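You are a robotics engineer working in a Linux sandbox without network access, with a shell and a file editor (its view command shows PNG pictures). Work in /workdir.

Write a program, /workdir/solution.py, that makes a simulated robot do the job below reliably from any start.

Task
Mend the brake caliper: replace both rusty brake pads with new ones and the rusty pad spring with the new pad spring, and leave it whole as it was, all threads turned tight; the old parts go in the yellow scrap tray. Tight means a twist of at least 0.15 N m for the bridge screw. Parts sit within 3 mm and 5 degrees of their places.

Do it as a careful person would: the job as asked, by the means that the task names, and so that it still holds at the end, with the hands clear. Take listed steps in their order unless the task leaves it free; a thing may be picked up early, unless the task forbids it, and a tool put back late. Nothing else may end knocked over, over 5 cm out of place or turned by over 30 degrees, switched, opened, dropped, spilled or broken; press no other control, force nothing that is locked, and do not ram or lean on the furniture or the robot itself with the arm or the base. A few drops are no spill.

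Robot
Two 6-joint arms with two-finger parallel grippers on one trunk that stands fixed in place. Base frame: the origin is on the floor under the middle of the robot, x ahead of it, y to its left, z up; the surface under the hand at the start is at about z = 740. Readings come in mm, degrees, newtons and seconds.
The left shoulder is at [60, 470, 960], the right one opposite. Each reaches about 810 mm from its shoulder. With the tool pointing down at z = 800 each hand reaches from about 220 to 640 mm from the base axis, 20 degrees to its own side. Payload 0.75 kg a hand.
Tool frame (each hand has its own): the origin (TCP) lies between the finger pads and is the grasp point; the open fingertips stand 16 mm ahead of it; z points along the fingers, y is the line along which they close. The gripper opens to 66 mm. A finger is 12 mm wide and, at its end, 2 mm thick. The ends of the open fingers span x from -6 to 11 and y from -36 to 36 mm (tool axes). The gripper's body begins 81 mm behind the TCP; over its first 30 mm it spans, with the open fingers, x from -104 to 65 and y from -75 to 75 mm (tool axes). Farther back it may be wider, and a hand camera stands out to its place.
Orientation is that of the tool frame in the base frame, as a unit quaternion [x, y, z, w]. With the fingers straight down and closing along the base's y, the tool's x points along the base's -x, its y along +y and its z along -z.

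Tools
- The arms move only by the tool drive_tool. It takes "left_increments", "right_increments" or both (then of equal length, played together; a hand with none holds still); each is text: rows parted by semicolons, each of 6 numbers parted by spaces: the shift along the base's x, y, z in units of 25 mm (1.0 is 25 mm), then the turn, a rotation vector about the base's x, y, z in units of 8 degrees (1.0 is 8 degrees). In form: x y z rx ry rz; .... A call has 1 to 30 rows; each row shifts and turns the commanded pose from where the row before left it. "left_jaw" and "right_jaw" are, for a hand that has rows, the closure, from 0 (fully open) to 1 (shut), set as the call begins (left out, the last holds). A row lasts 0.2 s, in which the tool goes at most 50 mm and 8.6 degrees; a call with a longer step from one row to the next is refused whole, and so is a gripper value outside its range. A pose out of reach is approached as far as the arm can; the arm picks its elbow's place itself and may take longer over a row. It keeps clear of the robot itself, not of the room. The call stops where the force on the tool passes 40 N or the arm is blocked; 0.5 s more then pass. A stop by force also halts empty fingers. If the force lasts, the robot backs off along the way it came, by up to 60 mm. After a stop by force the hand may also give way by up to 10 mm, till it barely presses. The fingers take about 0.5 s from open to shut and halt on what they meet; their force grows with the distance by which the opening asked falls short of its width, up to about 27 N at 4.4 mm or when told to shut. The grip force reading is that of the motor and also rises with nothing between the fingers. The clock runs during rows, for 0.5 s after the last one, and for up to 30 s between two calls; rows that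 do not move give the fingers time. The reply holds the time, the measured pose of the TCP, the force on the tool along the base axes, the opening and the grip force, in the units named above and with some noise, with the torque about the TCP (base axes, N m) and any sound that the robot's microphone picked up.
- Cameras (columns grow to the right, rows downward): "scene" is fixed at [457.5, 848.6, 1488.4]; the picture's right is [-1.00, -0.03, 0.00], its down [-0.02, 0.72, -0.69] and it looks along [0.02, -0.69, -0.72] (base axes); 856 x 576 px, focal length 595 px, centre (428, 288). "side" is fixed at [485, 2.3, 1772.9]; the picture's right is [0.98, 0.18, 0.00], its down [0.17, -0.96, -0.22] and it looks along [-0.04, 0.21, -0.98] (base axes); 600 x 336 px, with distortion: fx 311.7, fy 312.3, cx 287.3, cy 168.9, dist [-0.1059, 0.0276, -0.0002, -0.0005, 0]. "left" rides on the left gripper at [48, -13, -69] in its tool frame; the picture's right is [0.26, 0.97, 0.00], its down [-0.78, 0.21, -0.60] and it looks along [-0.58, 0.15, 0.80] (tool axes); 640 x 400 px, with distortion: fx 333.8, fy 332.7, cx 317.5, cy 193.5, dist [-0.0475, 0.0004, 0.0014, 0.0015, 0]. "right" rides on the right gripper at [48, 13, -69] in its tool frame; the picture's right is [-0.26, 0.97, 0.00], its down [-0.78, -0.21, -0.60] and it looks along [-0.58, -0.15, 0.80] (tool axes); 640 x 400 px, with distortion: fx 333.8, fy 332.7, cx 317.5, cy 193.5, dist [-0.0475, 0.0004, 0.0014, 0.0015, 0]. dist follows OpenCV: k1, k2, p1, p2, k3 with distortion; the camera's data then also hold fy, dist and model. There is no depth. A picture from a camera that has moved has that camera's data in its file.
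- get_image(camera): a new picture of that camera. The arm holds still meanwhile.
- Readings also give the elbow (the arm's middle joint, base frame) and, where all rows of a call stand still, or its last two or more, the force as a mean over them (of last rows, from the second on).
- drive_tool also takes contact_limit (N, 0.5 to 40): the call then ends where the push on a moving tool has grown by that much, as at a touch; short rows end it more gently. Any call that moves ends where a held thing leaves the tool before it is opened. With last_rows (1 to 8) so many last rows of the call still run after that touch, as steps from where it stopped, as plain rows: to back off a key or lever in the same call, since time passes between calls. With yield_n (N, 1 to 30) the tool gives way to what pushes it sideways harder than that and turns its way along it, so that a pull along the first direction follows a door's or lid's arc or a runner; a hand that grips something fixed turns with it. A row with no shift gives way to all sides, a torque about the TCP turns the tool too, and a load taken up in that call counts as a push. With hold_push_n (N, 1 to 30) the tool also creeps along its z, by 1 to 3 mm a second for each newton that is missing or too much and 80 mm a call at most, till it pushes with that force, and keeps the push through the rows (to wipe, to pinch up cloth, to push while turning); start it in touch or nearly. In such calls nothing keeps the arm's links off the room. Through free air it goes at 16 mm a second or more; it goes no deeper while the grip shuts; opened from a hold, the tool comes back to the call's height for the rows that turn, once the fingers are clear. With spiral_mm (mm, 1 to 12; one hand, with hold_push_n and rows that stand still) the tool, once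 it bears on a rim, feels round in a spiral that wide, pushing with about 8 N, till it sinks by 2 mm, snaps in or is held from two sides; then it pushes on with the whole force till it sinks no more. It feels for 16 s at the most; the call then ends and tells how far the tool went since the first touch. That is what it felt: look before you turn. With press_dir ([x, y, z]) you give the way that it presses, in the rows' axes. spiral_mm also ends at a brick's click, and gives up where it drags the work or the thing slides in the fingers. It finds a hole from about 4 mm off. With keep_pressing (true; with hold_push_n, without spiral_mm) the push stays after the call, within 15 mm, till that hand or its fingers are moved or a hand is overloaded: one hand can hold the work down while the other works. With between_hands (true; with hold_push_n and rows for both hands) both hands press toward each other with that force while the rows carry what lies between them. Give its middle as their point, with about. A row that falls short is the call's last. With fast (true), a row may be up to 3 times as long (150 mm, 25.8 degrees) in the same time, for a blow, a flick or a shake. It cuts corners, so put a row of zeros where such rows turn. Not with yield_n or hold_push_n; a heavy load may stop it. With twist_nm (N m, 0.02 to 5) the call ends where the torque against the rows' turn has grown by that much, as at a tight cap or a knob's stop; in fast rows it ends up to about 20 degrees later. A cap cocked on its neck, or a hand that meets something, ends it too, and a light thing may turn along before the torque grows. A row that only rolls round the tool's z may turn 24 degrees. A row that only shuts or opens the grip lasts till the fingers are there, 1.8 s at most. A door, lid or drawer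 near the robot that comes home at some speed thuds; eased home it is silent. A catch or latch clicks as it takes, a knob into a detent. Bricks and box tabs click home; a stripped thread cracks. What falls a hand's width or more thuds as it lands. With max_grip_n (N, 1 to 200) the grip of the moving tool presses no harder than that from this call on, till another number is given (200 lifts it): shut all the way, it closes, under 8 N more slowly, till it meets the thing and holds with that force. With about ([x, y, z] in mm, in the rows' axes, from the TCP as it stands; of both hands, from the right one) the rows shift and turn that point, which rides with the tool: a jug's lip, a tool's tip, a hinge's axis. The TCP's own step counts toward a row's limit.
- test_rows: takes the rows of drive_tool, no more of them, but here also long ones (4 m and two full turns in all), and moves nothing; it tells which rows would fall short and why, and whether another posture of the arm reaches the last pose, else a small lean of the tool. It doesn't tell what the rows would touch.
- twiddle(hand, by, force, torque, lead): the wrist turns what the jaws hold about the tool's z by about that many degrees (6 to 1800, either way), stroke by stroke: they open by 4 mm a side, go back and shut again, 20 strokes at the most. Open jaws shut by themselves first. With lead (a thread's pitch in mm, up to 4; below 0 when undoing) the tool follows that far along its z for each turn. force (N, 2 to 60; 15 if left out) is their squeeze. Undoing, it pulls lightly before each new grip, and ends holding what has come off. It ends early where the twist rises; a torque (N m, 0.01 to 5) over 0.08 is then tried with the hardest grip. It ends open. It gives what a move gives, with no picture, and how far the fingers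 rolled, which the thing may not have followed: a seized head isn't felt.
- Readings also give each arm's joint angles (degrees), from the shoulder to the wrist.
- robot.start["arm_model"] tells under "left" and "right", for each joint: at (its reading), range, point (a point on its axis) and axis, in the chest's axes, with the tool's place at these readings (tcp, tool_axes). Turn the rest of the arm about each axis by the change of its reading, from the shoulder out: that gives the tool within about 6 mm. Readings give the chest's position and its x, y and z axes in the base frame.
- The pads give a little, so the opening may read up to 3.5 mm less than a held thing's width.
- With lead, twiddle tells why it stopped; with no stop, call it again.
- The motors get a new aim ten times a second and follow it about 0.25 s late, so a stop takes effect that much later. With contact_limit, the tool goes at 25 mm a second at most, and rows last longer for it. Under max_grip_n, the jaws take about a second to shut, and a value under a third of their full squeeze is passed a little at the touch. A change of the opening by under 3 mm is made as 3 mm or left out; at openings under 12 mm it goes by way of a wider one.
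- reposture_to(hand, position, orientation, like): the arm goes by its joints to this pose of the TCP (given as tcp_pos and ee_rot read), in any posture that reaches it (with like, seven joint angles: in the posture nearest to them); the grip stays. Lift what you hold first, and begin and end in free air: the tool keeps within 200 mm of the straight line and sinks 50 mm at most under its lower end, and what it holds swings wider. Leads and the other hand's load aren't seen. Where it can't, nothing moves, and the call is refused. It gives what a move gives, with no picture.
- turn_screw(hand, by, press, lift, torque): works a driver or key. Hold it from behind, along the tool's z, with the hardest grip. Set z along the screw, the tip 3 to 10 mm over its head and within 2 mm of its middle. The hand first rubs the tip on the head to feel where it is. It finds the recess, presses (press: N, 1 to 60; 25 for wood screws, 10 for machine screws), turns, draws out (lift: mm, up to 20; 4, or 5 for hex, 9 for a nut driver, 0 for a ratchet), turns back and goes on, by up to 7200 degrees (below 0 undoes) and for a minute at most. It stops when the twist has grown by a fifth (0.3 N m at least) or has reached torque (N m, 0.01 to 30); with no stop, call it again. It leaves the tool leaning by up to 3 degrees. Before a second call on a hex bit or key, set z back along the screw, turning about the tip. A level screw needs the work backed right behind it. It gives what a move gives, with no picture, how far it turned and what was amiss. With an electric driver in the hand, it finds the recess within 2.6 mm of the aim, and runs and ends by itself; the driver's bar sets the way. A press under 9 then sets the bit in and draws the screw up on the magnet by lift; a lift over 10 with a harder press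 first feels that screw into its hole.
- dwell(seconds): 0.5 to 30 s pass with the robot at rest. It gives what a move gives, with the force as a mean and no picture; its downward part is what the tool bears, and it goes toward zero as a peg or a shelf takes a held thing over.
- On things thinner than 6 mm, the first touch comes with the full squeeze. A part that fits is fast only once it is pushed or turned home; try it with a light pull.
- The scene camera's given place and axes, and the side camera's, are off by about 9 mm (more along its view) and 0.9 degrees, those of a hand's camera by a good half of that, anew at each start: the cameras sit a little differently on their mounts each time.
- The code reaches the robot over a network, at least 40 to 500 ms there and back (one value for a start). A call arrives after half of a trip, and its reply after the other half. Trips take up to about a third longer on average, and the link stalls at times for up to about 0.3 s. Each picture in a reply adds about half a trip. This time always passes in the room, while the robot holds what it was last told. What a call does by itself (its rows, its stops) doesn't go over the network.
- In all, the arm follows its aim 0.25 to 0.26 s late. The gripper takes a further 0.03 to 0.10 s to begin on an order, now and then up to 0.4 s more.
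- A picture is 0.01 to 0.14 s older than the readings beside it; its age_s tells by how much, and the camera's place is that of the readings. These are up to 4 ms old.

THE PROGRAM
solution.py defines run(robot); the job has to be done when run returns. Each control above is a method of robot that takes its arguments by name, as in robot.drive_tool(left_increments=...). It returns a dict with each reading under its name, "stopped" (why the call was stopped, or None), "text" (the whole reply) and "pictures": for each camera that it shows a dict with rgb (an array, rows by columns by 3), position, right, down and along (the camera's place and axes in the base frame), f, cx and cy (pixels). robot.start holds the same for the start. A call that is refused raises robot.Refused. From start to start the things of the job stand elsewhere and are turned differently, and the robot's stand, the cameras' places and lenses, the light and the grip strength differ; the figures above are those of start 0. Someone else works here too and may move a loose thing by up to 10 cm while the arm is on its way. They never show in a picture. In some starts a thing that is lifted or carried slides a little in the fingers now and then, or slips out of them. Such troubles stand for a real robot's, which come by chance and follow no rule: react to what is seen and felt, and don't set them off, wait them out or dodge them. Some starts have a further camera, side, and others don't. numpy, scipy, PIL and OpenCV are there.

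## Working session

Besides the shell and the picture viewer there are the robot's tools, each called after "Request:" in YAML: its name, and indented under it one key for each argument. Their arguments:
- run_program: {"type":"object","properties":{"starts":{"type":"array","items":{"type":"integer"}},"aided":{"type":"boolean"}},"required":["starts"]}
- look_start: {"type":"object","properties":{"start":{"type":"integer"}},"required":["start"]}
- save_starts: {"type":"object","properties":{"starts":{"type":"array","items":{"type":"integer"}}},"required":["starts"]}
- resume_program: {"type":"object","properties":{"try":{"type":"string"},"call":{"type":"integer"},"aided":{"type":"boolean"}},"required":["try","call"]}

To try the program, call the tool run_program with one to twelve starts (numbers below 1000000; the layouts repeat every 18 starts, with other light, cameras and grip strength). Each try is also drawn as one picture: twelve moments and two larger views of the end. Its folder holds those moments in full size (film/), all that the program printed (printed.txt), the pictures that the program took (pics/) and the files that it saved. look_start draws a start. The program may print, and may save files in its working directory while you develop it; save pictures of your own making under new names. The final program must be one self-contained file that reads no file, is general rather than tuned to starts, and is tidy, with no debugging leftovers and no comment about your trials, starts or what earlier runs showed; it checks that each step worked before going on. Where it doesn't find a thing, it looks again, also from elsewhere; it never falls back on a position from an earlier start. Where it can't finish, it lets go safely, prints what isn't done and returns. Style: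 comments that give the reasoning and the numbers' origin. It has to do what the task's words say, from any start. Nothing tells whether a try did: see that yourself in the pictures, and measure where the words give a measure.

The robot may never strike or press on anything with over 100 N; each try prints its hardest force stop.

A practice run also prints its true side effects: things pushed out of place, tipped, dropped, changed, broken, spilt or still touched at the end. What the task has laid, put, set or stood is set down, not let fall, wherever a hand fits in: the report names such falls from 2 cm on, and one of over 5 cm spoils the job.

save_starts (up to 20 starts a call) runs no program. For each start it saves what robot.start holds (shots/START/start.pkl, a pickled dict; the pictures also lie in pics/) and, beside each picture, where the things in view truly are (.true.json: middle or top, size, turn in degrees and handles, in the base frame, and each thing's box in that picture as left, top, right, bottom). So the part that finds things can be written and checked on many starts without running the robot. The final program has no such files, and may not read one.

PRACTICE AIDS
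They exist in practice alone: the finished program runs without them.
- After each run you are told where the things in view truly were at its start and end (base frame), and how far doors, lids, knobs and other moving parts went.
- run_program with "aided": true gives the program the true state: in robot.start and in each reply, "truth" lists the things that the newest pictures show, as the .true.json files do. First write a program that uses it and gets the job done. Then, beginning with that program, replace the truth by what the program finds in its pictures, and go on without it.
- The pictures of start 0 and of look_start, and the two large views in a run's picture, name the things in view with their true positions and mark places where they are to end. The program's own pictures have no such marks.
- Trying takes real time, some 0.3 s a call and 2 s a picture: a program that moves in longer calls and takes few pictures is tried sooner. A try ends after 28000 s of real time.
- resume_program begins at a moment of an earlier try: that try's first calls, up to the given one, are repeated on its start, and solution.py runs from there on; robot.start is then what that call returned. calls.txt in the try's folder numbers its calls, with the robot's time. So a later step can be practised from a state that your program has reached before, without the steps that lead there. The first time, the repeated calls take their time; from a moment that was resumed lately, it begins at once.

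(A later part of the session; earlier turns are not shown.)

```bash
cd /workdir && ls && wc -l src/* && cat t_flip.py && cat bd.sh build.sh
```

```text
__pycache__
an1.py
an2.py
an3.py
an4.py
an5.py
an6.py
bd.sh
build.sh
cal0.pkl
cal1.pkl
carry.py
d3
dev.py
drv.py
ed.py
finger.pkl
fv.py
kin.py
layouts.py
lg.py
lib0.py
m1.txt
m_boss.py
m_cal.py
m_cal2.py
m_finger.py
m_kin.py
m_rack.py
m_spring.py
m_steel.py
m_tray.py
meas.py
mk.sh
mock.py
mon.txt
mont.py
old
pics
pl6.py
plot.py
runs
s014.pkl
s015.pkl
s016.pkl
sag.py
shots
shv.py
solution.py
src
src_025
st1.py
start0
summ.py
t1.py
t2.py
t_dbg.py
t_flip.py
t_hand.py
t_hunt.py
t_reach.py
t_reach2.py
trs.py
trs2.py
tru.py
trv.sh
tw.py
v
wv.py
wv2.py
x1.py
x2.py
x3.py
x4.py
x5.py
x6.py
x7.py
x8.py
x_common.py
x_dev.py
x_drop.py
x_tw.py
zoom.py
   114 src/a_geom.py
    93 src/b_shape.py
   145 src/c_parts.py
   374 src/d_see.py
   233 src/e_arm.py
   141 src/f_cell.py
   266 src/g_move.py
   331 src/h_hand.py
   194 src/i_screw.py
   420 src/j_job.py
  2311 total
from fv import *
job,p,arm,thing,f=state('032_start2',191);job.floor=BENCH;sp=job.new_spring
t0=time.time();rest=sp.stances[-1][0]
for g in job.righting_grips(sp,rest): print(g.pose[:3,2].round(2),carry(g.pose,TIP).round(),g.width,g.extra)
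print(time.time()-t0);pad=job.new_pads[0]
for k in (1,2):
  for g in job.righting_grips(pad,pad.stances[k][0]): print(k,g.pose[:3,2].round(2),carry(g.pose,TIP).round(),g.width,g.extra)
print(time.time()-t0)
for xy,yaw in (((420,-125),180),((625,-220),76),((350,-100),40),((600,150),0),((370,50),90)):
    job.put(sp,None,pose((*xy,0),rot_z(yaw))@rest,SURE)
    for k in range(3):
        t0=time.time()
        try:
            gr=job.any_grips(sp);a,g,pl=job.plan_aside(sp,gr,job.taking(sp,gr))
        except Trouble as e: print(xy,e);break
        print(xy,a.side,'tip',carry(g.pose,TIP).round(),'lean %.0f'%angle_between((sp.place()@g.pose)[:3,2],-EZ),'->',pl[:2,3],'tilt %.0f'%angle_between(pl[:3,2],EZ),'lean %.0f'%angle_between((pl@g.pose)[:3,2],-EZ),a.rough_joints(pl@g.pose).round(),'%.0fs'%(time.time()-t0))
        if pl[2,2]>0: break
        job.put(sp,None,pl,SURE)
#!/bin/sh
# bd.sh ["run/ckNN run/ckNN ..."|-] [STOP_AFTER]
cd /workdir; cat src/*.py x_dev.py $X > solution.py
if [ -n "$1" ] && [ "$1" != "-" ]; then echo "RESUME = ['/workdir/runs/%s.pkl' % p for p in '$1'.split()]" >> solution.py
  for p in $1; do k=$(echo $p | sed 's/.*ck0*//'); echo $p $(grep "CHECKPOINT ${k:-0}\$" runs/${p%/*}/trace.txt | awk '{print $1}'); done; fi
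[ -n "$2" ] && echo "STOP_AFTER = $2" >> solution.py
python3 -c "import ast;ast.parse(open('solution.py').read())"
#!/bin/bash
# usage: build.sh main.py  -> solution.py
cd /workdir; cat src/*.py $@ > solution.py; python3 -m py_compile solution.py
```

```bash
cd /workdir && cat src/a_geom.py src/b_shape.py src/c_parts.py
```

```text
from collections import namedtuple
from functools import lru_cache
from itertools import islice

import cv2
import numpy as np
from scipy import ndimage
from scipy.spatial import ConvexHull
from scipy.spatial.transform import Rotation

norm = np.linalg.norm
EX, EY, EZ = np.eye(3)
ORIGIN = np.zeros(3)


# ---------------------------------------------------------------------------------------------
# Poses. A pose is a 4 x 4 matrix in mm. A small change of a pose is six numbers: a shift in mm
# and a rotation vector in degrees, both along the base axes, turning about a named point.
# ---------------------------------------------------------------------------------------------

def turn(vector):
    return Rotation.from_rotvec(vector, degrees=True).as_matrix()


def turn_of(matrix):
    return Rotation.from_matrix(matrix).as_rotvec(degrees=True)


def rot_x(angle):
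    c, s = np.cos(np.radians(angle)), np.sin(np.radians(angle))
    return np.array([[1., 0, 0], [0, c, -s], [0, s, c]])


def rot_y(angle):
    c, s = np.cos(np.radians(angle)), np.sin(np.radians(angle))
    return np.array([[c, 0, s], [0, 1., 0], [-s, 0, c]])


def rot_z(angle):
    c, s = np.cos(np.radians(angle)), np.sin(np.radians(angle))
    return np.array([[c, -s, 0], [s, c, 0], [0, 0, 1.]])


def pose(position=(0, 0, 0), rotation=np.eye(3)):
    result = np.eye(4)
    result[:3, :3], result[:3, 3] = rotation, position
    return result


def inv(a):
    return pose(-a[:3, :3].T @ a[:3, 3], a[:3, :3].T)


def carry(a, points):
    return np.asarray(points, float) @ a[:3, :3].T + a[:3, 3]


def shifted(a, shift):
    return pose(shift) @ a


def raised(a, height):
    return shifted(a, EZ * height)


def backed(tool, distance):
    """The tool drawn back along its fingers."""
    return tool @ pose((0, 0, -distance))


def motion(change, about=ORIGIN):
    """The pose that applies a change of six numbers about the given point."""
    rotation = turn(change[3:])
    return pose(about + change[:3] - rotation @ about, rotation)


def turned(a, vector, about):
    return motion(np.r_[ORIGIN, vector], about) @ a


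def change_between(a, b, about=None):
    """The six numbers that take pose a to pose b, about a's origin unless a point is given."""
    about = a[:3, 3] if about is None else about
    step = b @ inv(a)
    return np.r_[carry(step, about) - about, turn_of(step[:3, :3])]


def unit(vector):
    return vector / norm(vector, axis=-1, keepdims=True)


def angle_between(a, b):
    return np.degrees(np.arccos(np.clip(unit(a) @ unit(b), -1, 1)))


def yaw_of(a):
    return np.degrees(np.arctan2(a[1, 0], a[0, 0]))


def wrapped(angle, period=360):
    return (angle + period / 2) % period - period / 2


def spread(mm, degrees):
    """Covariance of a change, from standard deviations (one number, or one for each axis)."""
    return np.diag(np.r_[np.ones(3) * mm, np.ones(3) * degrees] ** 2)


def lever(offset):
    """Maps a change about one point to the same change about a point lying `offset` from it."""
    result = np.eye(6)
    result[:3, 3:] = np.radians(np.cross(offset, np.eye(3)))
    return result


# ---------------------------------------------------------------------------------------------
# Shapes. Every thing is a few convex solids, each of one paint.
# ---------------------------------------------------------------------------------------------

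GREY, DARK, YELLOW, RED, RUST, BLUE, TEAL, GREEN, DIM, STEEL = range(10)


class Solid:
    """A convex hull. `trust` weighs its outline in a fit; at 0 it only hides what lies behind."""

    def __init__(self, points, paint, trust=1.0):
        self.points, self.paint, self.trust = np.asarray(points, float), paint, trust
        hull = ConvexHull(self.points)
        _, first, face = np.unique(hull.equations.round(3) + 0.0, axis=0, return_index=True,
                                   return_inverse=True)
        self.planes, face = hull.equations[first], face.ravel()
        self.triangles, self.normals = self.points[hull.simplices], hull.equations[:, :3]
        self.edges = [(*sorted(set(hull.simplices[i]) & set(hull.simplices[j])), face[i], face[j])
                      for i, near in enumerate(hull.neighbors) for j in near
                      if i < j and face[i] != face[j]]


class Shape:
    """Solids that move as one, with points every 1.5 mm along their edges."""

    def __init__(self, solids):
        self.solids = solids
        self.planes = np.vstack([s.planes for s in solids])
        self.starts = np.cumsum([0] + [len(s.planes) for s in solids[:-1]])
        self.paints = np.array([s.paint for s in solids])
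        self.corners = np.vstack([s.points for s in solids])
        self.middle = (self.corners.min(0) + self.corners.max(0)) / 2
        self.radius = norm(self.corners - self.middle, axis=1).max()
        rows = []
        for solid, start in zip(solids, self.starts):
            for a, b, face, other in solid.edges if solid.trust else []:
                a, b = solid.points[a], solid.points[b]
                count = int(np.ceil(norm(b - a) / 1.5))
                rows += [np.r_[a + (b - a) * (k + .5) / count, (b - a) / count, start + face,
                               start + other, solid.paint, solid.trust] for k in range(count)]
        rows = np.array(rows).reshape(-1, 10)
        self.spots, self.steps, self.trust = rows[:, :3], rows[:, 3:6], rows[:, 9]
        self.faces, self.spot_paint = rows[:, 6:8].astype(int), rows[:, 8].astype(int)

    def hit(self, origin, rays):
        """How far along each ray (in its own lengths) the shape begins, and the paint there."""
        slope = (rays @ self.planes[:, :3].T).astype(np.float32)
        slope[slope == 0] = 1e-9
        reach = -(self.planes[:, :3] @ origin + self.planes[:, 3]).astype(np.float32) / slope
        enter = np.maximum.reduceat(np.where(slope < 0, reach, -np.inf), self.starts, axis=1)
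        leave = np.minimum.reduceat(np.where(slope > 0, reach, np.inf), self.starts, axis=1)
        enter[(enter >= leave) | (leave <= 0)] = np.inf
        return enter.min(1), self.paints[enter.argmin(1)]

    def clearance(self, points):
        """A lower bound on each point's distance from the shape; below 0 inside it."""
        depth = points @ self.planes[:, :3].T + self.planes[:, 3]
        return np.maximum.reduceat(depth, self.starts, axis=1).min(1)

    def skin(self, count):
        """At most so many points spread over the surface, with the normal and the paint at each."""
        corners, normals, paints = (np.concatenate(x) for x in zip(*(
            (solid.triangles, solid.normals, [solid.paint] * len(solid.normals)) for solid in self.solids)))
        areas = np.cumsum(norm(np.cross(corners[:, 1] - corners[:, 0], corners[:, 2] - corners[:, 0]), axis=1))
        k = np.searchsorted(areas, (np.arange(count) + .5) / count * areas[-1])
        points = np.einsum("nc,ncx->nx", np.random.default_rng(0).dirichlet((1, 1, 1), count), corners[k])
        outer = self.clearance(points + .5 * normals[k]) > .2
        return points[outer], normals[k[outer]], paints[k[outer]]


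def joined(*members):
    """One shape from several, each given with its place."""
    return Shape([Solid(carry(place, solid.points), solid.paint, solid.trust)
                  for shape, place in members for solid in shape.solids])


def box(xs, ys, zs):
    return np.array([[x, y, z] for x in xs for y in ys for z in zs], float)


def slab(half_x, half_y, radius, zs, middle=(0, 0), count=5):
    """Corner points of an upright prism over a rectangle with rounded corners."""
    arc = np.radians(np.linspace(0, 90, count))
    quarter = np.c_[half_x - radius + radius * np.cos(arc), half_y - radius + radius * np.sin(arc)]
    ring = np.vstack([quarter * (a, b) for a in (1, -1) for b in (1, -1)])
    return np.array([[x + middle[0], y + middle[1], z]
                     for x, y in np.unique(ring.round(6), axis=0) for z in zs])


def disc(radius, zs, middle=(0, 0), count=6):
    return slab(radius, radius, radius, zs, middle, count)


# ---------------------------------------------------------------------------------------------
# The things of the job. Sizes are in mm, measured by fitting these solids to close pictures.
# Fixtures have their origin on the bench under their middle; loose parts as noted.
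# ---------------------------------------------------------------------------------------------

BENCH = 740.        # height of the bench top, from the task
DECK = 96.          # the caliper's machined top face, over the bench
SCREW_SPAN = 56.    # each threaded hole lies this far along the caliper from its middle
PAD_SEAT = 18.5     # a seated pad's middle lies this far from the disc's middle plane
PAD_HEIGHT = 76.    # and this high over the bench
SPRING_SEAT = 90.   # the spring lies on the pads' shoulders, between their tabs
HEAD_SEAT = 112.    # a tight screw's head bears on the bridge at this height
PITCH = 1.25        # M8
SCREW_FREE = 7.7    # a screw that has left its thread stands this much higher
TRAY_FLOOR = 4.

# Paint, then mean and deviation of colour_features() for it.
PAINTS = [(GREY, (-.1, 0, 0), (.3, .04, .07)), (DARK, (-1.3, 0, 0), (.35, .06, .08)),
          (YELLOW, (-.45, .17, -1.1), (.35, .08, .35)), (RED, (-.8, 1.0, -.5), (.3, .3, .2)),
          (RUST, (-1., .35, -.4), (.35, .1, .14)), (BLUE, (-.6, -.55, .85), (.35, .2, .25)),
          (TEAL, (-.85, -.45, .35), (.3, .13, .1)), (GREEN, (-.6, -.7, -.2), (.3, .2, .12))]


def across(points):
    """Lays an upright prism along x: its outline then spans y and z."""
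    return points[:, [2, 0, 1]]


@lru_cache(maxsize=200)
def finger_shape(gap):
    """Both fingers at an opening, in the tool's axes: a wedge to the tip, and the bow behind it."""
    y = gap / 2
    wedge = np.vstack([box((-2, 8), (y, y + 1.7), [16]), box((-16.6, 16.1), (y + 4, y + 19.7), [-25])])
    bow = np.vstack([box((-17.5, 17), (y + 4, y + 21), [-23]), box((-22, 20), [y + 38], [-36]),
                     box((-36, 27), (y + 9, y + 42), [-80])])
    return Shape([Solid(points * (1, side, 1), DARK, trust)
                  for side in (1, -1) for points, trust in ((wedge, 1), (bow, 0))])


@lru_cache(maxsize=70)
def hand_shape(gap):
    """What may touch things: the fingers, their rail, the motor, a camera on either side, the wrist."""
    y = gap / 2
    bow = np.vstack([box((-17.5, 17), (y + 4, y + 21), [-23]), box((-23, 23), (y + 6, y + 38), [-40]),
                     box((-19, 19), (y + 6, y + 42), [-80])])
    rail = np.vstack([box((-21, 21), (-75, 75), (-79, -103)), box((-24, 33), (-25, 25), (-79, -103))])
    housing = np.vstack([box([x], (-22, 22), [z]) for x, z in ((-103, -94), (-113, -117), (-72, -140),
                                                               (-25, -105), (-25, -140))])
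    bodies = [bow, bow * (1, -1, 1), rail, box((-30, 30), (-32, 32), (-100, -190)), housing,
              box((36, 66), (-25, 25), (-65, -95)), box((-38, 38), (-38, 38), (-165, -240))]
    return Shape([*finger_shape(gap).solids[::2], *(Solid(points, DARK) for points in bodies)])


def stand_shape():
    """The table that the arms stand on; it is higher than the bench."""
    return Shape([Solid(box((-200, 235), (-700, 700), (0, 150)), DARK, 0)])


def ring(points, halves, paint, trust):
    """Four solids that make up a convex body with an upright rectangular opening through it."""
    solids = []
    for side in (1, -1):
        for axis, half in enumerate(halves):
            outer = points[side * points[:, axis] > 0]
            inner = outer.copy()
            inner[:, axis] = side * half
            solids.append(Solid(np.vstack([outer, inner]), paint, trust))
    return solids


def caliper_shape():
    """Lengthwise along y. The window for the pads is 52 by 84; four pieces surround it."""
    face = slab(37.9, 67.7, 6.5, (DECK - .4, DECK - .2))
    body = np.vstack([slab(38, 67.8, 6.5, [DECK - .4]), slab(40.7, 70.5, 10, [DECK - 3.2]),
                      slab(41.7, 71.5, 10, (44, DECK - 6)), slab(38.7, 68.5, 10, [39])])
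    solids = [Solid(box((-61.7, 61.7), (-103.8, 103.8), (0, 9.7)), TEAL),
              Solid(box((-10.5, 10.5), (-72, 72), (9, 74)), GREY, 0),
              *ring(face, (26, 42), GREY, 1), *ring(body, (26.3, 42.3), RED, .3)]
    for side in (1, -1):
        solids += [Solid(box((side * 26, side * 26.3), (-42, 42), (40, DECK - .4)), DARK, 0),
                   Solid(box((-26, 26), (side * 42, side * 42.3), (40, DECK - .4)), DARK, 0),
                   Solid(np.vstack([box((-10, 10), [side * 60, side * 72], (9, 57)),
                                    box((-10, 10), [side * 90], (9, 35))]), GREY, 0),
                   Solid(disc(5.5, (DECK - 1, DECK + 4), (0, side * SCREW_SPAN), 3), GREY, 0)]
        for end in (1, -1):
            piston = np.vstack([disc(20.7, (side * 36, side * 52.2), (end * 21, 66), 4),
                                disc(17.7, [side * 55.2], (end * 21, 66), 4)])
            solids += [Solid(across(piston), RED, .2),
                       Solid(across(disc(6.4, (side * 38, side * 50.4), (end * 58, 76), 3)), DARK, .1),
                       Solid(disc(5.3, (9.7, 14), (side * 49.3, end * 91.3), 3), GREY, .3)]
    return Shape(solids)


def rack_shape():
    """The rack of new pads; its two slots run along y."""
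    return Shape([Solid(box((-42, 42), (-50, 50), (0, 19.5)), DARK),
                  Solid(box((-42, 42), (-66, 66), (0, 3)), DARK),
                  *(Solid(disc(5.3, (3, 8), (0, y), 3), GREY, .3) for y in (-58, 58))])


def key_shape():
    """The hex key in its block, about the key's shaft; the block runs along +y."""
    handle = np.vstack([slab(37.7, 8.7, 6, (100, 112)), slab(34.7, 4.7, 3, (96, 116))])
    return Shape([Solid(box((-14, 14), (-16, 114), (0, 34.5)), GREY, 0),
                  Solid(box((-14, 14), (-32, 130), (0, 8)), GREY, 0),
                  Solid(disc(3.2, (34, 90), count=3), DARK), Solid(handle, GREEN),
                  Solid(disc(6, (83.5, 98), count=3), GREEN, .2),
                  *(Solid(disc(4.6, (34.4, 34.6), (0, y)), DARK) for y in (62, 98))])


def tray_shape():
    """Lengthwise along y; its wall ends in a wider lip."""
    wall = np.vstack([slab(83, 108, 10, [0]), slab(84, 109, 11, [36])])
    return Shape([Solid(slab(75, 100, 10, (0, TRAY_FLOOR)), YELLOW, 0), *ring(wall, (74, 99), YELLOW, 1),
                  *ring(slab(88, 113, 17, (36, 40)), (77, 102), YELLOW, 1)])


def pad_shape(plate, lining):
    """Origin in the middle of its 14 x 82 x 64 box; the lining faces +x, the tab is on top."""
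    return Shape([Solid(across(slab(41, 22.9, 4.2, (-7, -2.3), (0, -9.1), 4)), plate),
                  Solid(across(slab(13.9, 15.9, 4.5, (-7, -2.3), (0, 15.9), 4)), plate),
                  Solid(across(slab(38.5, 22, 4, (-2.3, 6.8), (0, -9), 4)), lining, .15)])


def bridge_shape():
    """Origin between its feet, level with their soles; lengthwise along y."""
    bar = np.vstack([slab(13.05, 69.2, 13, (9, 15), count=7), slab(12, 68.2, 12, (8, 16), count=7)])
    return Shape([Solid(bar, YELLOW),
                  *(Solid(disc(11.9, (0, 8.5), (0, y)), YELLOW) for y in (-SCREW_SPAN, SCREW_SPAN))])


def screw_shape():
    """Origin under the head, 13 wide and 8 high; the M8 shank reaches 25 down from there."""
    return Shape([Solid(np.vstack([disc(6.5, (0, 7.5)), disc(5.9, [8.1])]), DARK),
                  Solid(disc(3.5, (-25, 0), count=4), DARK, .5)])


def spring_shape(paint):
    """Origin under its middle. A bent sheet: two flat wings along y and a hump between them."""
    solids = [Solid(box((-19, 19), (-8.2, 8.2), (11.8, 12.6)), paint)]
    for side in (1, -1):
        wall = np.vstack([box((-19, 19), (9.9, 10.7), [0]), box((-19, 19), (7.4, 8.2), [12.6])])
        solids += [Solid(points * (1, side, 1), paint) for points in (wall, box((-19, 19), (10.6, 40), (0, .8)))]
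    return Shape(solids)
```

```bash
cd /workdir && cat src/d_see.py
```

```text
# ---------------------------------------------------------------------------------------------
# Pictures, and fitting shapes to them.
# ---------------------------------------------------------------------------------------------

def camera_pose(data):
    axes = np.array([data["right"], data["down"], data["along"]], float).T
    return pose(data["position"], Rotation.from_matrix(axes).as_matrix())


def on_plane(camera, rays, height):
    """Where sight lines meet a level plane."""
    rays = rays @ camera[:3, :3].T
    return camera[:3, 3] + rays * (height - camera[2, 3]) / np.minimum(rays[..., 2:], -1e-3)


def over_bench(points):
    return (points[..., 0] > 250) & (points[..., 0] < 850) & (abs(points[..., 1]) < 680)


class Lens:
    def __init__(self, data):
        self.size = np.array(np.shape(data["rgb"])[1::-1])
        self.focal = np.array([data["f"], data.get("fy", data["f"])], float)
        self.centre = np.array([data["cx"], data["cy"]], float)
        self.dist = np.array(data.get("dist", np.zeros(5)), float)

    def _bend(self, flat):
        k1, k2, p1, p2, k3 = self.dist
        x, y = flat[..., 0], flat[..., 1]
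        r2 = np.minimum(x * x + y * y, 2.2)
        gain = 1 + r2 * (k1 + r2 * (k2 + r2 * k3))
        return np.stack([x * gain + 2 * p1 * x * y + p2 * (r2 + 2 * x * x),
                         y * gain + 2 * p2 * x * y + p1 * (r2 + 2 * y * y)], -1)

    def pixels(self, points):
        """Where points given in the camera's own axes show."""
        flat = points[..., :2] / np.maximum(points[..., 2:], 5.)
        return self._bend(np.clip(flat, -4, 4)) * self.focal + self.centre

    def rays(self, pixels):
        """Sight lines through pixels, in the camera's own axes and of depth 1."""
        aim = (np.asarray(pixels, float) - self.centre) / self.focal
        flat = aim.copy()
        for _ in range(5):
            flat += aim - self._bend(flat)
        return np.concatenate([flat, np.ones_like(flat[..., :1])], -1)

    def shows(self, pixels, margin=3):
        return ((pixels >= margin) & (pixels <= self.size - 1 - margin)).all(-1)


class Picture(Lens):
    """A picture, and for each paint a map of how likely each pixel is to show it."""

    def __init__(self, data, cast=None):
        super().__init__(data)
        self.rgb, self.given, self.lens = np.asarray(data["rgb"], np.float32), camera_pose(data), Lens(data)
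        self.grid = np.stack(np.meshgrid(np.arange(2, self.size[0], 4), np.arange(2, self.size[1], 4)), -1)
        self.cast = cast
        features = self._colour_features()
        odds = np.zeros((STEEL + 1, *self.rgb.shape[:2]), np.float32)
        for paint, mean, deviation in PAINTS:
            miss = (((features - np.float32(mean)) / np.float32(deviation)) ** 2).sum(2)
            odds[paint] = (1 + miss / 6) ** -4.5 / np.prod(deviation)
        self.paint = odds / odds.sum(0)
        # A new lining is as grey as the bench, only dimmer, by 0.35 to 1 in log brightness.
        self.paint[DIM] = self.paint[[GREY, DARK]].sum(0) * np.clip((.5 - abs(features[..., 0] + .68)) / .14, 0, 1)
        # Bright steel shines from dark grey to white, but always about 0.09 bluer than the bench.
        tint = cv2.GaussianBlur(features[..., 2], (0, 0), .9)
        self.paint[STEEL] = self.paint[GREY] * np.clip(np.minimum(tint - .03, .24 - tint) / .035, 0, 1)

    def _colour_features(self):
        """Log brightness, red-green and blue-yellow, all relative to the bench's grey."""
        logs = np.log(self.rgb[2::4, 2::4] + 10)
        light = logs.mean(2)
        grey = (np.ptp(logs, axis=2) < .33) & (light >= np.percentile(light, 95) - .45)
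        if self.cast is None:
            bench = grey & over_bench(on_plane(self.given, self.rays(self.grid), BENCH))
            self.cast = np.median((logs - light[..., None])[bench], axis=0) if bench.any() else np.zeros(3)
        white = self.cast + (np.median(light[grey]) if grey.sum() > 100 else np.log(180))
        logs = np.log(cv2.GaussianBlur(self.rgb, (0, 0), .7) + 10) - np.float32(white - .05)
        red, green, blue = np.moveaxis(logs, 2, 0)
        return np.dstack([(red + green + blue) / 3, red - green, blue - (red + green) / 2])

    def uncovered(self, camera, things):
        """For every fourth pixel, whether none of the things shows there."""
        depth = first_hit(camera, self.rays(self.grid.reshape(-1, 2)), things)[0]
        return np.isinf(depth).reshape(self.grid.shape[:2])


def sample(image, pixels):
    pixels = pixels.astype(np.float32)
    return cv2.remap(image, pixels[..., 0], pixels[..., 1], cv2.INTER_LINEAR,
                     borderMode=cv2.BORDER_REPLICATE)


def first_hit(camera, rays, things):
    """Depth and paint of the nearest thing along sight lines; the bench counts as grey."""
    depth, paint = np.full(len(rays), np.inf), np.full(len(rays), GREY)
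    for shape, place in things:
        local = inv(place) @ camera
        turned_rays = rays @ local[:3, :3].T
        off = norm(np.cross(unit(turned_rays), shape.middle - local[:3, 3]), axis=1)
        near = np.flatnonzero(off < shape.radius)
        if len(near):
            reach, colour = shape.hit(local[:3, 3], turned_rays[near])
            paint[near] = np.where(reach < depth[near], colour, paint[near])
            depth[near] = np.minimum(depth[near], reach)
    return depth, paint


class Outline:
    """The points where some things' silhouettes should part two paints in a picture."""

    def __init__(self, picture, camera, things, others=(), margin=3, most=420, side=2.5):
        parts = []
        for shape, place in things:
            facing = shape.planes @ np.r_[carry(inv(place), camera[:3, 3]), 1] > 0
            rim = facing[shape.faces[:, 0]] != facing[shape.faces[:, 1]]
            outward = shape.planes[shape.faces[rim], :3].sum(1)
            parts.append((carry(place, shape.spots[rim]), shape.steps[rim] @ place[:3, :3].T,
                          outward @ place[:3, :3].T, shape.spot_paint[rim], shape.trust[rim]))
        points, steps, outward, paint, trust = (np.concatenate(x) for x in zip(*parts))
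        view = inv(camera)
        local = carry(view, points)
        pixels = picture.pixels(local)
        along = picture.pixels(carry(view, points + .1 * steps)) - pixels
        length = 10 * norm(along, axis=1) * picture.shows(pixels, margin) * (local[:, 2] > 15)
        # One point for about every 3 px of outline, so that near and far edges count alike.
        marks = np.cumsum(length) // max(3., length.sum() / (2 * most))
        keep = np.flatnonzero(np.diff(marks, prepend=0) > 0)
        points, outward, paint, trust, local, pixels, along = (
            x[keep] for x in (points, outward, paint, trust, local, pixels, along))
        normals = unit(along[:, ::-1] * (1, -1))
        out = picture.pixels(carry(view, points + .01 * outward)) - pixels
        normals *= np.where((out * normals).sum(1) < 0, -1, 1)[:, None]
        probes = np.vstack([pixels + k * normals for k in (-.5, -side, .7, side)])
        depth, seen = first_hit(camera, picture.rays(probes), [*things, *others])
        depth, seen = depth.reshape(4, -1), seen.reshape(4, -1)
        keep = ((depth[0] > local[:, 2] - 2.5) & (seen[0] == paint) & (seen[1] == paint)
                & (seen[2] == seen[3]) & (seen[3] != paint))
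        self.points, self.pixels, self.normals = points[keep], pixels[keep], normals[keep]
        self.inner, self.outer, self.trust = paint[keep], seen[3][keep], trust[keep]
        self.picture, self.view = picture, view

    def slopes(self, about):
        """Pixels of travel of each point for each of the six numbers of a change."""
        moved = [carry(self.view @ motion(.01 * change, about), self.points) for change in np.eye(6)]
        return np.moveaxis(self.picture.pixels(np.array(moved)) - self.pixels, 0, 2) * 100

    def edges(self, reach):
        """Along each normal: offsets of colour steps, and how well each suits the two paints."""
        offsets = np.arange(-reach - 3, reach + 3.1, .5)
        line = self.pixels[:, None] + offsets[:, None] * self.normals[:, None]
        along = self.normals[:, None, ::-1] * (1, -1)
        colours = sum(sample(self.picture.rgb, line + k * along) for k in (-1, 0, 1)) / 3
        lead = np.zeros(line.shape[:2])
        for paint in set(self.inner) | set(self.outer):
            sign = 1. * (self.inner == paint) - .5 * (self.outer == paint)
            lead += sign[:, None] * sample(self.picture.paint[paint], line)
        count = len(offsets) - 12
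        suits = sum(lead[:, k:k + count] - lead[:, 12 - k:12 - k + count] for k in (0, 1, 2, 3)) / 4
        slope = sum(colours[:, 6 + k:6 + k + count] - colours[:, 6 - k:6 - k + count] for k in (1, 2))
        slope = norm(slope, axis=2)
        # Steel loses its tint at a grazing view, so there any sharp step from a grey counts too.
        grey = sample(self.picture.paint[GREY], line)[:, 2:2 + count] * (self.inner == STEEL)[:, None]
        suits = np.maximum(suits, grey * np.clip((slope - 12) / 50, 0, .5))
        before, here, after = slope[:, :-2], slope[:, 1:-1], slope[:, 2:]
        peak = (here > before) & (here >= after) & self.picture.shows(line[:, 7:-7], 2)
        fine = .25 * (before - after) / np.minimum(before - 2 * here + after, -1e-6)
        worth = np.clip(suits[:, 1:-1], 0, 1) * (here / slope.max(1, keepdims=True).clip(12)) ** .5
        return offsets[7:-7] + np.clip(fine, -.25, .25), peak * worth


class Fit:
    """A fitted motion of the things (base frame), its covariance and how much outline agreed."""

    def __init__(self, step, covariance=None, count=0, share=0.):
        self.step, self.covariance, self.count, self.share = step, covariance, count, share

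    def good(self, count=40, share=.6):
        return self.count >= count and self.share >= share


def contrast(line, paints, free, pixels, side):
    """For trial places of an outline's points: how well they part their paints, summed."""
    score, valid = 0, True
    for sign in (-1, 1):
        x, y = np.moveaxis(np.rint(pixels + sign * side * line.normals).astype(int), -1, 0)
        valid &= free[(y // 4 + 1).clip(0, free.shape[0] - 1), (x // 4 + 1).clip(0, free.shape[1] - 1)]
        x, y = x.clip(0, paints.shape[2] - 1), y.clip(0, paints.shape[1] - 1)
        score = score - sign * (paints[line.inner, y, x] - .5 * paints[line.outer, y, x])
    return (score * valid).sum(-1)


def blurred(paints, blur):
    return np.array([cv2.GaussianBlur(paint, (0, 0), blur) for paint in paints])


def rough_search(picture, camera, things, others, covariance, about):
    """A change within the covariance under which the outline parts the right paints best."""
    line = Outline(picture, camera, things, margin=-70, most=200, side=4)
    if len(line.points) < 10:
        return np.zeros(6)
    free, chance = np.pad(picture.uncovered(camera, others), 1), np.random.default_rng(0)
    slopes, root = line.slopes(about), np.linalg.cholesky(covariance)
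    mean, scatter = np.zeros(6), 1.3 * np.eye(6)
    for blur, counts in ((4, (3000, 1000)), (2.5, (600, 600)), (1.5, (400, 400))):
        paints = blurred(picture.paint, blur)
        for count in counts:
            draws = mean + chance.standard_normal((count, 6)) @ scatter.T
            pixels = line.pixels + np.tensordot(draws @ root.T, slopes, (1, 2))
            score = contrast(line, paints, free, pixels, blur + 1) - .4 * (draws ** 2).sum(1)
            best = draws[np.argsort(-score)[:25]]
            mean = best[:10].mean(0)
            scatter = np.linalg.cholesky(np.cov(best.T) + .1 * scatter @ scatter.T)
    return root @ best[0]


def fit(picture, camera, things, others, covariance, about, search=False):
    """Moves `things` as one, within the covariance (about a point), onto their outline."""
    stiffness, change = np.linalg.inv(covariance), np.zeros(6)
    if search:
        change = rough_search(picture, camera, things, others, covariance, about)
    for reach, widths in ((12, (6, 5, 4, 3, 2.5)), (6, (3, 2.2, 1.6, 1.2)), (4, (1.2, .9, .7, .7))):
        step = motion(change, about)
        line = Outline(picture, camera, [(shape, step @ place) for shape, place in things], others)
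        if len(line.points) < 8:
            return Fit(np.eye(4))
        offsets, worth = line.edges(reach)
        slopes = (line.normals[:, :, None] * line.slopes(about + change[:3])).sum(1)
        more = np.zeros(6)
        for width in widths:
            miss = offsets - (slopes @ more)[:, None]
            odds = worth * np.exp(-.5 * (miss / width) ** 2)
            total = odds.sum(1)
            aim = (odds * offsets).sum(1) / (total + 1e-9)
            # Neighbouring points share their errors: about eight of them count as one.
            weight = line.trust * total / (total + .12) / (8 * (.7 * width) ** 2)
            known = stiffness + slopes.T @ (weight[:, None] * slopes)
            more = np.linalg.solve(known, slopes.T @ (weight * aim) - stiffness @ change)
        change = change + more
    agreed = ((abs(offsets - (slopes @ more)[:, None]) < 1.2) & (worth > .2)).any(1)
    return Fit(motion(change, about), np.linalg.inv(known), int(agreed.sum()),
               float(np.average(agreed, weights=line.trust)))


def patches(picture, camera, paint, height, size, free):
    """Points on a level plane where a paint gathers over about `size` mm, the strongest first."""
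    points = np.stack(np.meshgrid(np.arange(250, 850, 4.), np.arange(-680, 680, 4.), [height]), -1)[:, :, 0]
    local = carry(inv(camera), points)
    pixels = picture.pixels(local)
    shown = picture.paint[paint] * cv2.resize(np.float32(free), tuple(picture.size))
    seen = sample(cv2.GaussianBlur(shown, (0, 0), 1), pixels) * picture.shows(pixels) * (local[..., 2] > 30)
    gathered = cv2.GaussianBlur(np.float32(seen), (0, 0), size / 12)
    peaks = (gathered == cv2.dilate(gathered, np.ones((9, 9)))) & (gathered > max(.04, .2 * gathered.max()))
    return points[peaks][np.argsort(-gathered[peaks])]


def hunt(picture, camera, shape, paint, rests, others):
    """Places on the bench where the shape, in one of its resting poses, fits; the best first."""
    free = picture.uncovered(camera, others)
    marked = np.vstack([solid.points for solid in shape.solids if solid.paint == paint])
    size = np.ptp(marked, axis=0).prod() ** (1 / 3)
    steps = np.linspace(-1, 1, 15) * (8 + .3 * size)
    shifts = np.array([[x, y] for x in steps for y in steps])
    height = carry(rests[0], marked.mean(0))[2]
    paints, trials = blurred(picture.paint, 1.5), []
    for point in patches(picture, camera, paint, height, size, free)[:6]:
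        for rest in rests:
            place = shifted(rest, (point - carry(rest, marked.mean(0))) * (1, 1, 0))
            line = Outline(picture, camera, [(shape, place)], margin=-40, most=100, side=2)
            if len(line.points) >= 12:
                pixels = line.pixels + np.tensordot(shifts, line.slopes(point)[..., :2], (1, 2))
                score = contrast(line, paints, np.pad(free, 1), pixels, 2.5) / (len(line.points) + 10)
                trials.append((score.max(), shifted(place, np.r_[shifts[score.argmax()], 0])))
    found = []
    for _, place in sorted(trials, key=lambda trial: -trial[0])[:4]:
        about = carry(place, shape.middle)
        result = fit(picture, camera, [(shape, place)], others, spread((6, 6, 4), (1, 1, 8)), about)
        if result.good(14, .6):
            found.append((result.share - 3 / result.count, result.step @ place))
    return sorted(found, key=lambda entry: -entry[0])


class Witness:
    """What a picture says about a fallen part: by how much each pixel suits each paint better
    than it suits the things known to lie there."""

    def __init__(self, picture, camera, others):
        self.picture, self.camera, self.others = picture, camera, others
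        self.depth, behind = (each.reshape(picture.grid.shape[:2]).repeat(4, 0).repeat(4, 1)
                              for each in first_hit(camera, picture.rays(picture.grid.reshape(-1, 2)), others))
        paints = picture.paint.copy()
        # Shadows on the bench look like lining; steel may glare, and does not always show its tint.
        glare = np.clip((picture.rgb.min(2) - 235) / 12, 0, 1)
        paints[STEEL] = np.maximum(paints[STEEL], glare)
        paints[GREY] *= 1 - np.maximum(paints[STEEL], .6 * paints[DIM])
        paints[STEEL] = (picture.paint[GREY] + paints[STEEL]) / 2
        self.gain = blurred(paints - np.take_along_axis(paints, behind[None], 0), 1.2)

    def says(self, points, paint):
        """The gain where these points show, and whether they do."""
        local = carry(inv(self.camera), points)
        pixels = self.picture.pixels(local)
        x, y = np.moveaxis(np.int32(pixels + .5).clip(0, self.picture.size - 1), -1, 0)
        shown = self.picture.shows(pixels) & (local[..., 2] > 30) & (local[..., 2] < self.depth[y, x] + 3)
        return self.gain[paint, y, x] * shown, shown


def lattice(*axes):
    return np.stack(np.meshgrid(*axes, indexing="ij"), -1)


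def clusters(witnesses, paint, near, gaps):
    """Points around `near`, on or just over something, where the pictures agree on a paint."""
    span = np.arange(-210, 211, 6.)
    points = lattice(near[0] + span, near[1] + span, BENCH + np.arange(2, 170, 6.))
    gains, shown = zip(*(witness.says(points, paint) for witness in witnesses))
    ranked = np.sort(np.where(shown, gains, 1).clip(0), axis=0)
    agreed = (.85 * ranked[0] + .15 * ranked[-len(ranked) // 2] * (np.sum(shown, axis=0) > 2))
    agreed *= (np.sum(shown, axis=0) >= min(2, len(witnesses))) & over_bench(points)
    agreed[agreed > .02] *= gaps(points[agreed > .02]) < 35
    mass = ndimage.gaussian_filter(agreed, 2) / (1 + (norm((points - near)[..., :2], axis=-1) / 200) ** 2)
    peaks = (mass == ndimage.maximum_filter(mass, 11)) & (mass > max(.01, .2 * mass.max()))
    return points[peaks][np.argsort(-mass[peaks])]


def likeliest(witnesses, shape, point, gaps):
    """The poses near a point in which the shape covers most of what looks like it, with their scores.

    Many random attitudes are improved side by side. `gaps` tells how far points are from other
    things; the shape can neither lie in those nor float over them."""
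    skin, normals, paints = shape.skin(450)
    span, chance = np.arange(-75, 76, 3.), np.random.default_rng(0)
    room = np.array([gaps(sheet.reshape(-1, 3)).reshape(len(span), -1) for sheet in point + lattice(span, span, span)])
    sunk = (-1.5 - room).clip(0, 10)
    aloft = (span - np.maximum.accumulate(np.where(room < 0, span, -100), axis=2) - 4.5).clip(0, 15)

    def scores(turns, middles, every):
        points = (skin[::every] - shape.middle) @ turns.transpose(0, 2, 1) + middles[:, None]
        cells = tuple(np.moveaxis(np.int32((points - point - span[0]) / 3 + .5).clip(0, len(span) - 1), -1, 0))
        total = -.3 * sunk[cells].mean(1) - .006 * aloft[cells].min(1)
        for witness in witnesses:
            facing = (unit(witness.camera[:3, 3] - middles)[:, None] @ turns @ normals[::every].T)[:, 0]
            total += (witness.says(points, paints[::every])[0] * facing.clip(0)).mean(1)
        return total

    def improved(turns, middles, sizes, every):
        for size in sizes:
            steps = size * chance.standard_normal((len(turns), 24, 6)) * chance.random((len(turns), 24, 1))
            steps[:, 0] = 0
            turns = (turn(2 * steps[..., 3:].reshape(-1, 3)).reshape(-1, 24, 3, 3) @ turns[:, None]).reshape(-1, 3, 3)
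            middles = (middles[:, None] + steps[..., :3]).reshape(-1, 3)
            score = scores(turns, middles, every)
            best = score.reshape(-1, 24).argmax(1) + np.arange(0, len(score), 24)
            turns, middles = turns[best], middles[best]
        order = np.argsort(-score[best])
        return turns[order], middles[order], score[best][order]

    turns, middles = Rotation.random(4000, 0).as_matrix(), point + 9 * chance.standard_normal((4000, 3))
    best = np.argsort(-scores(turns, middles, 4))[:90]
    turns, middles, _ = improved(turns[best], middles[best], (12, 12, 10, 8, 8, 6, 6, 4), 4)
    # The parts look much alike when turned over, so the best few are tried each way round.
    flips = np.array([np.eye(3), rot_x(180), rot_y(180), rot_z(180)])
    origins = (middles - turns @ shape.middle)[:7].repeat(4, 0)
    turns = (turns[:7, None] @ flips).reshape(-1, 3, 3)
    turns, middles, _ = improved(turns, origins + turns @ shape.middle, (10, 10, 8, 6, 6, 4, 4, 3, 3), 2)
    alike = np.einsum("aij,bij->ab", turns, turns) > 1 + 2 * np.cos(np.radians(25))
    best = np.flatnonzero(~np.tril(alike, -1).any(1))[:6]
    turns, middles, score = improved(turns[best], middles[best], (4, 4, 3, 3, 2, 2, 2, 1.5, 1.5, 1, 1), 1)
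    return [(score[k], pose(middles[k] - turns[k] @ shape.middle, turns[k]))
            for k in range(len(score)) if score[k] > .75 * score[0]]
```

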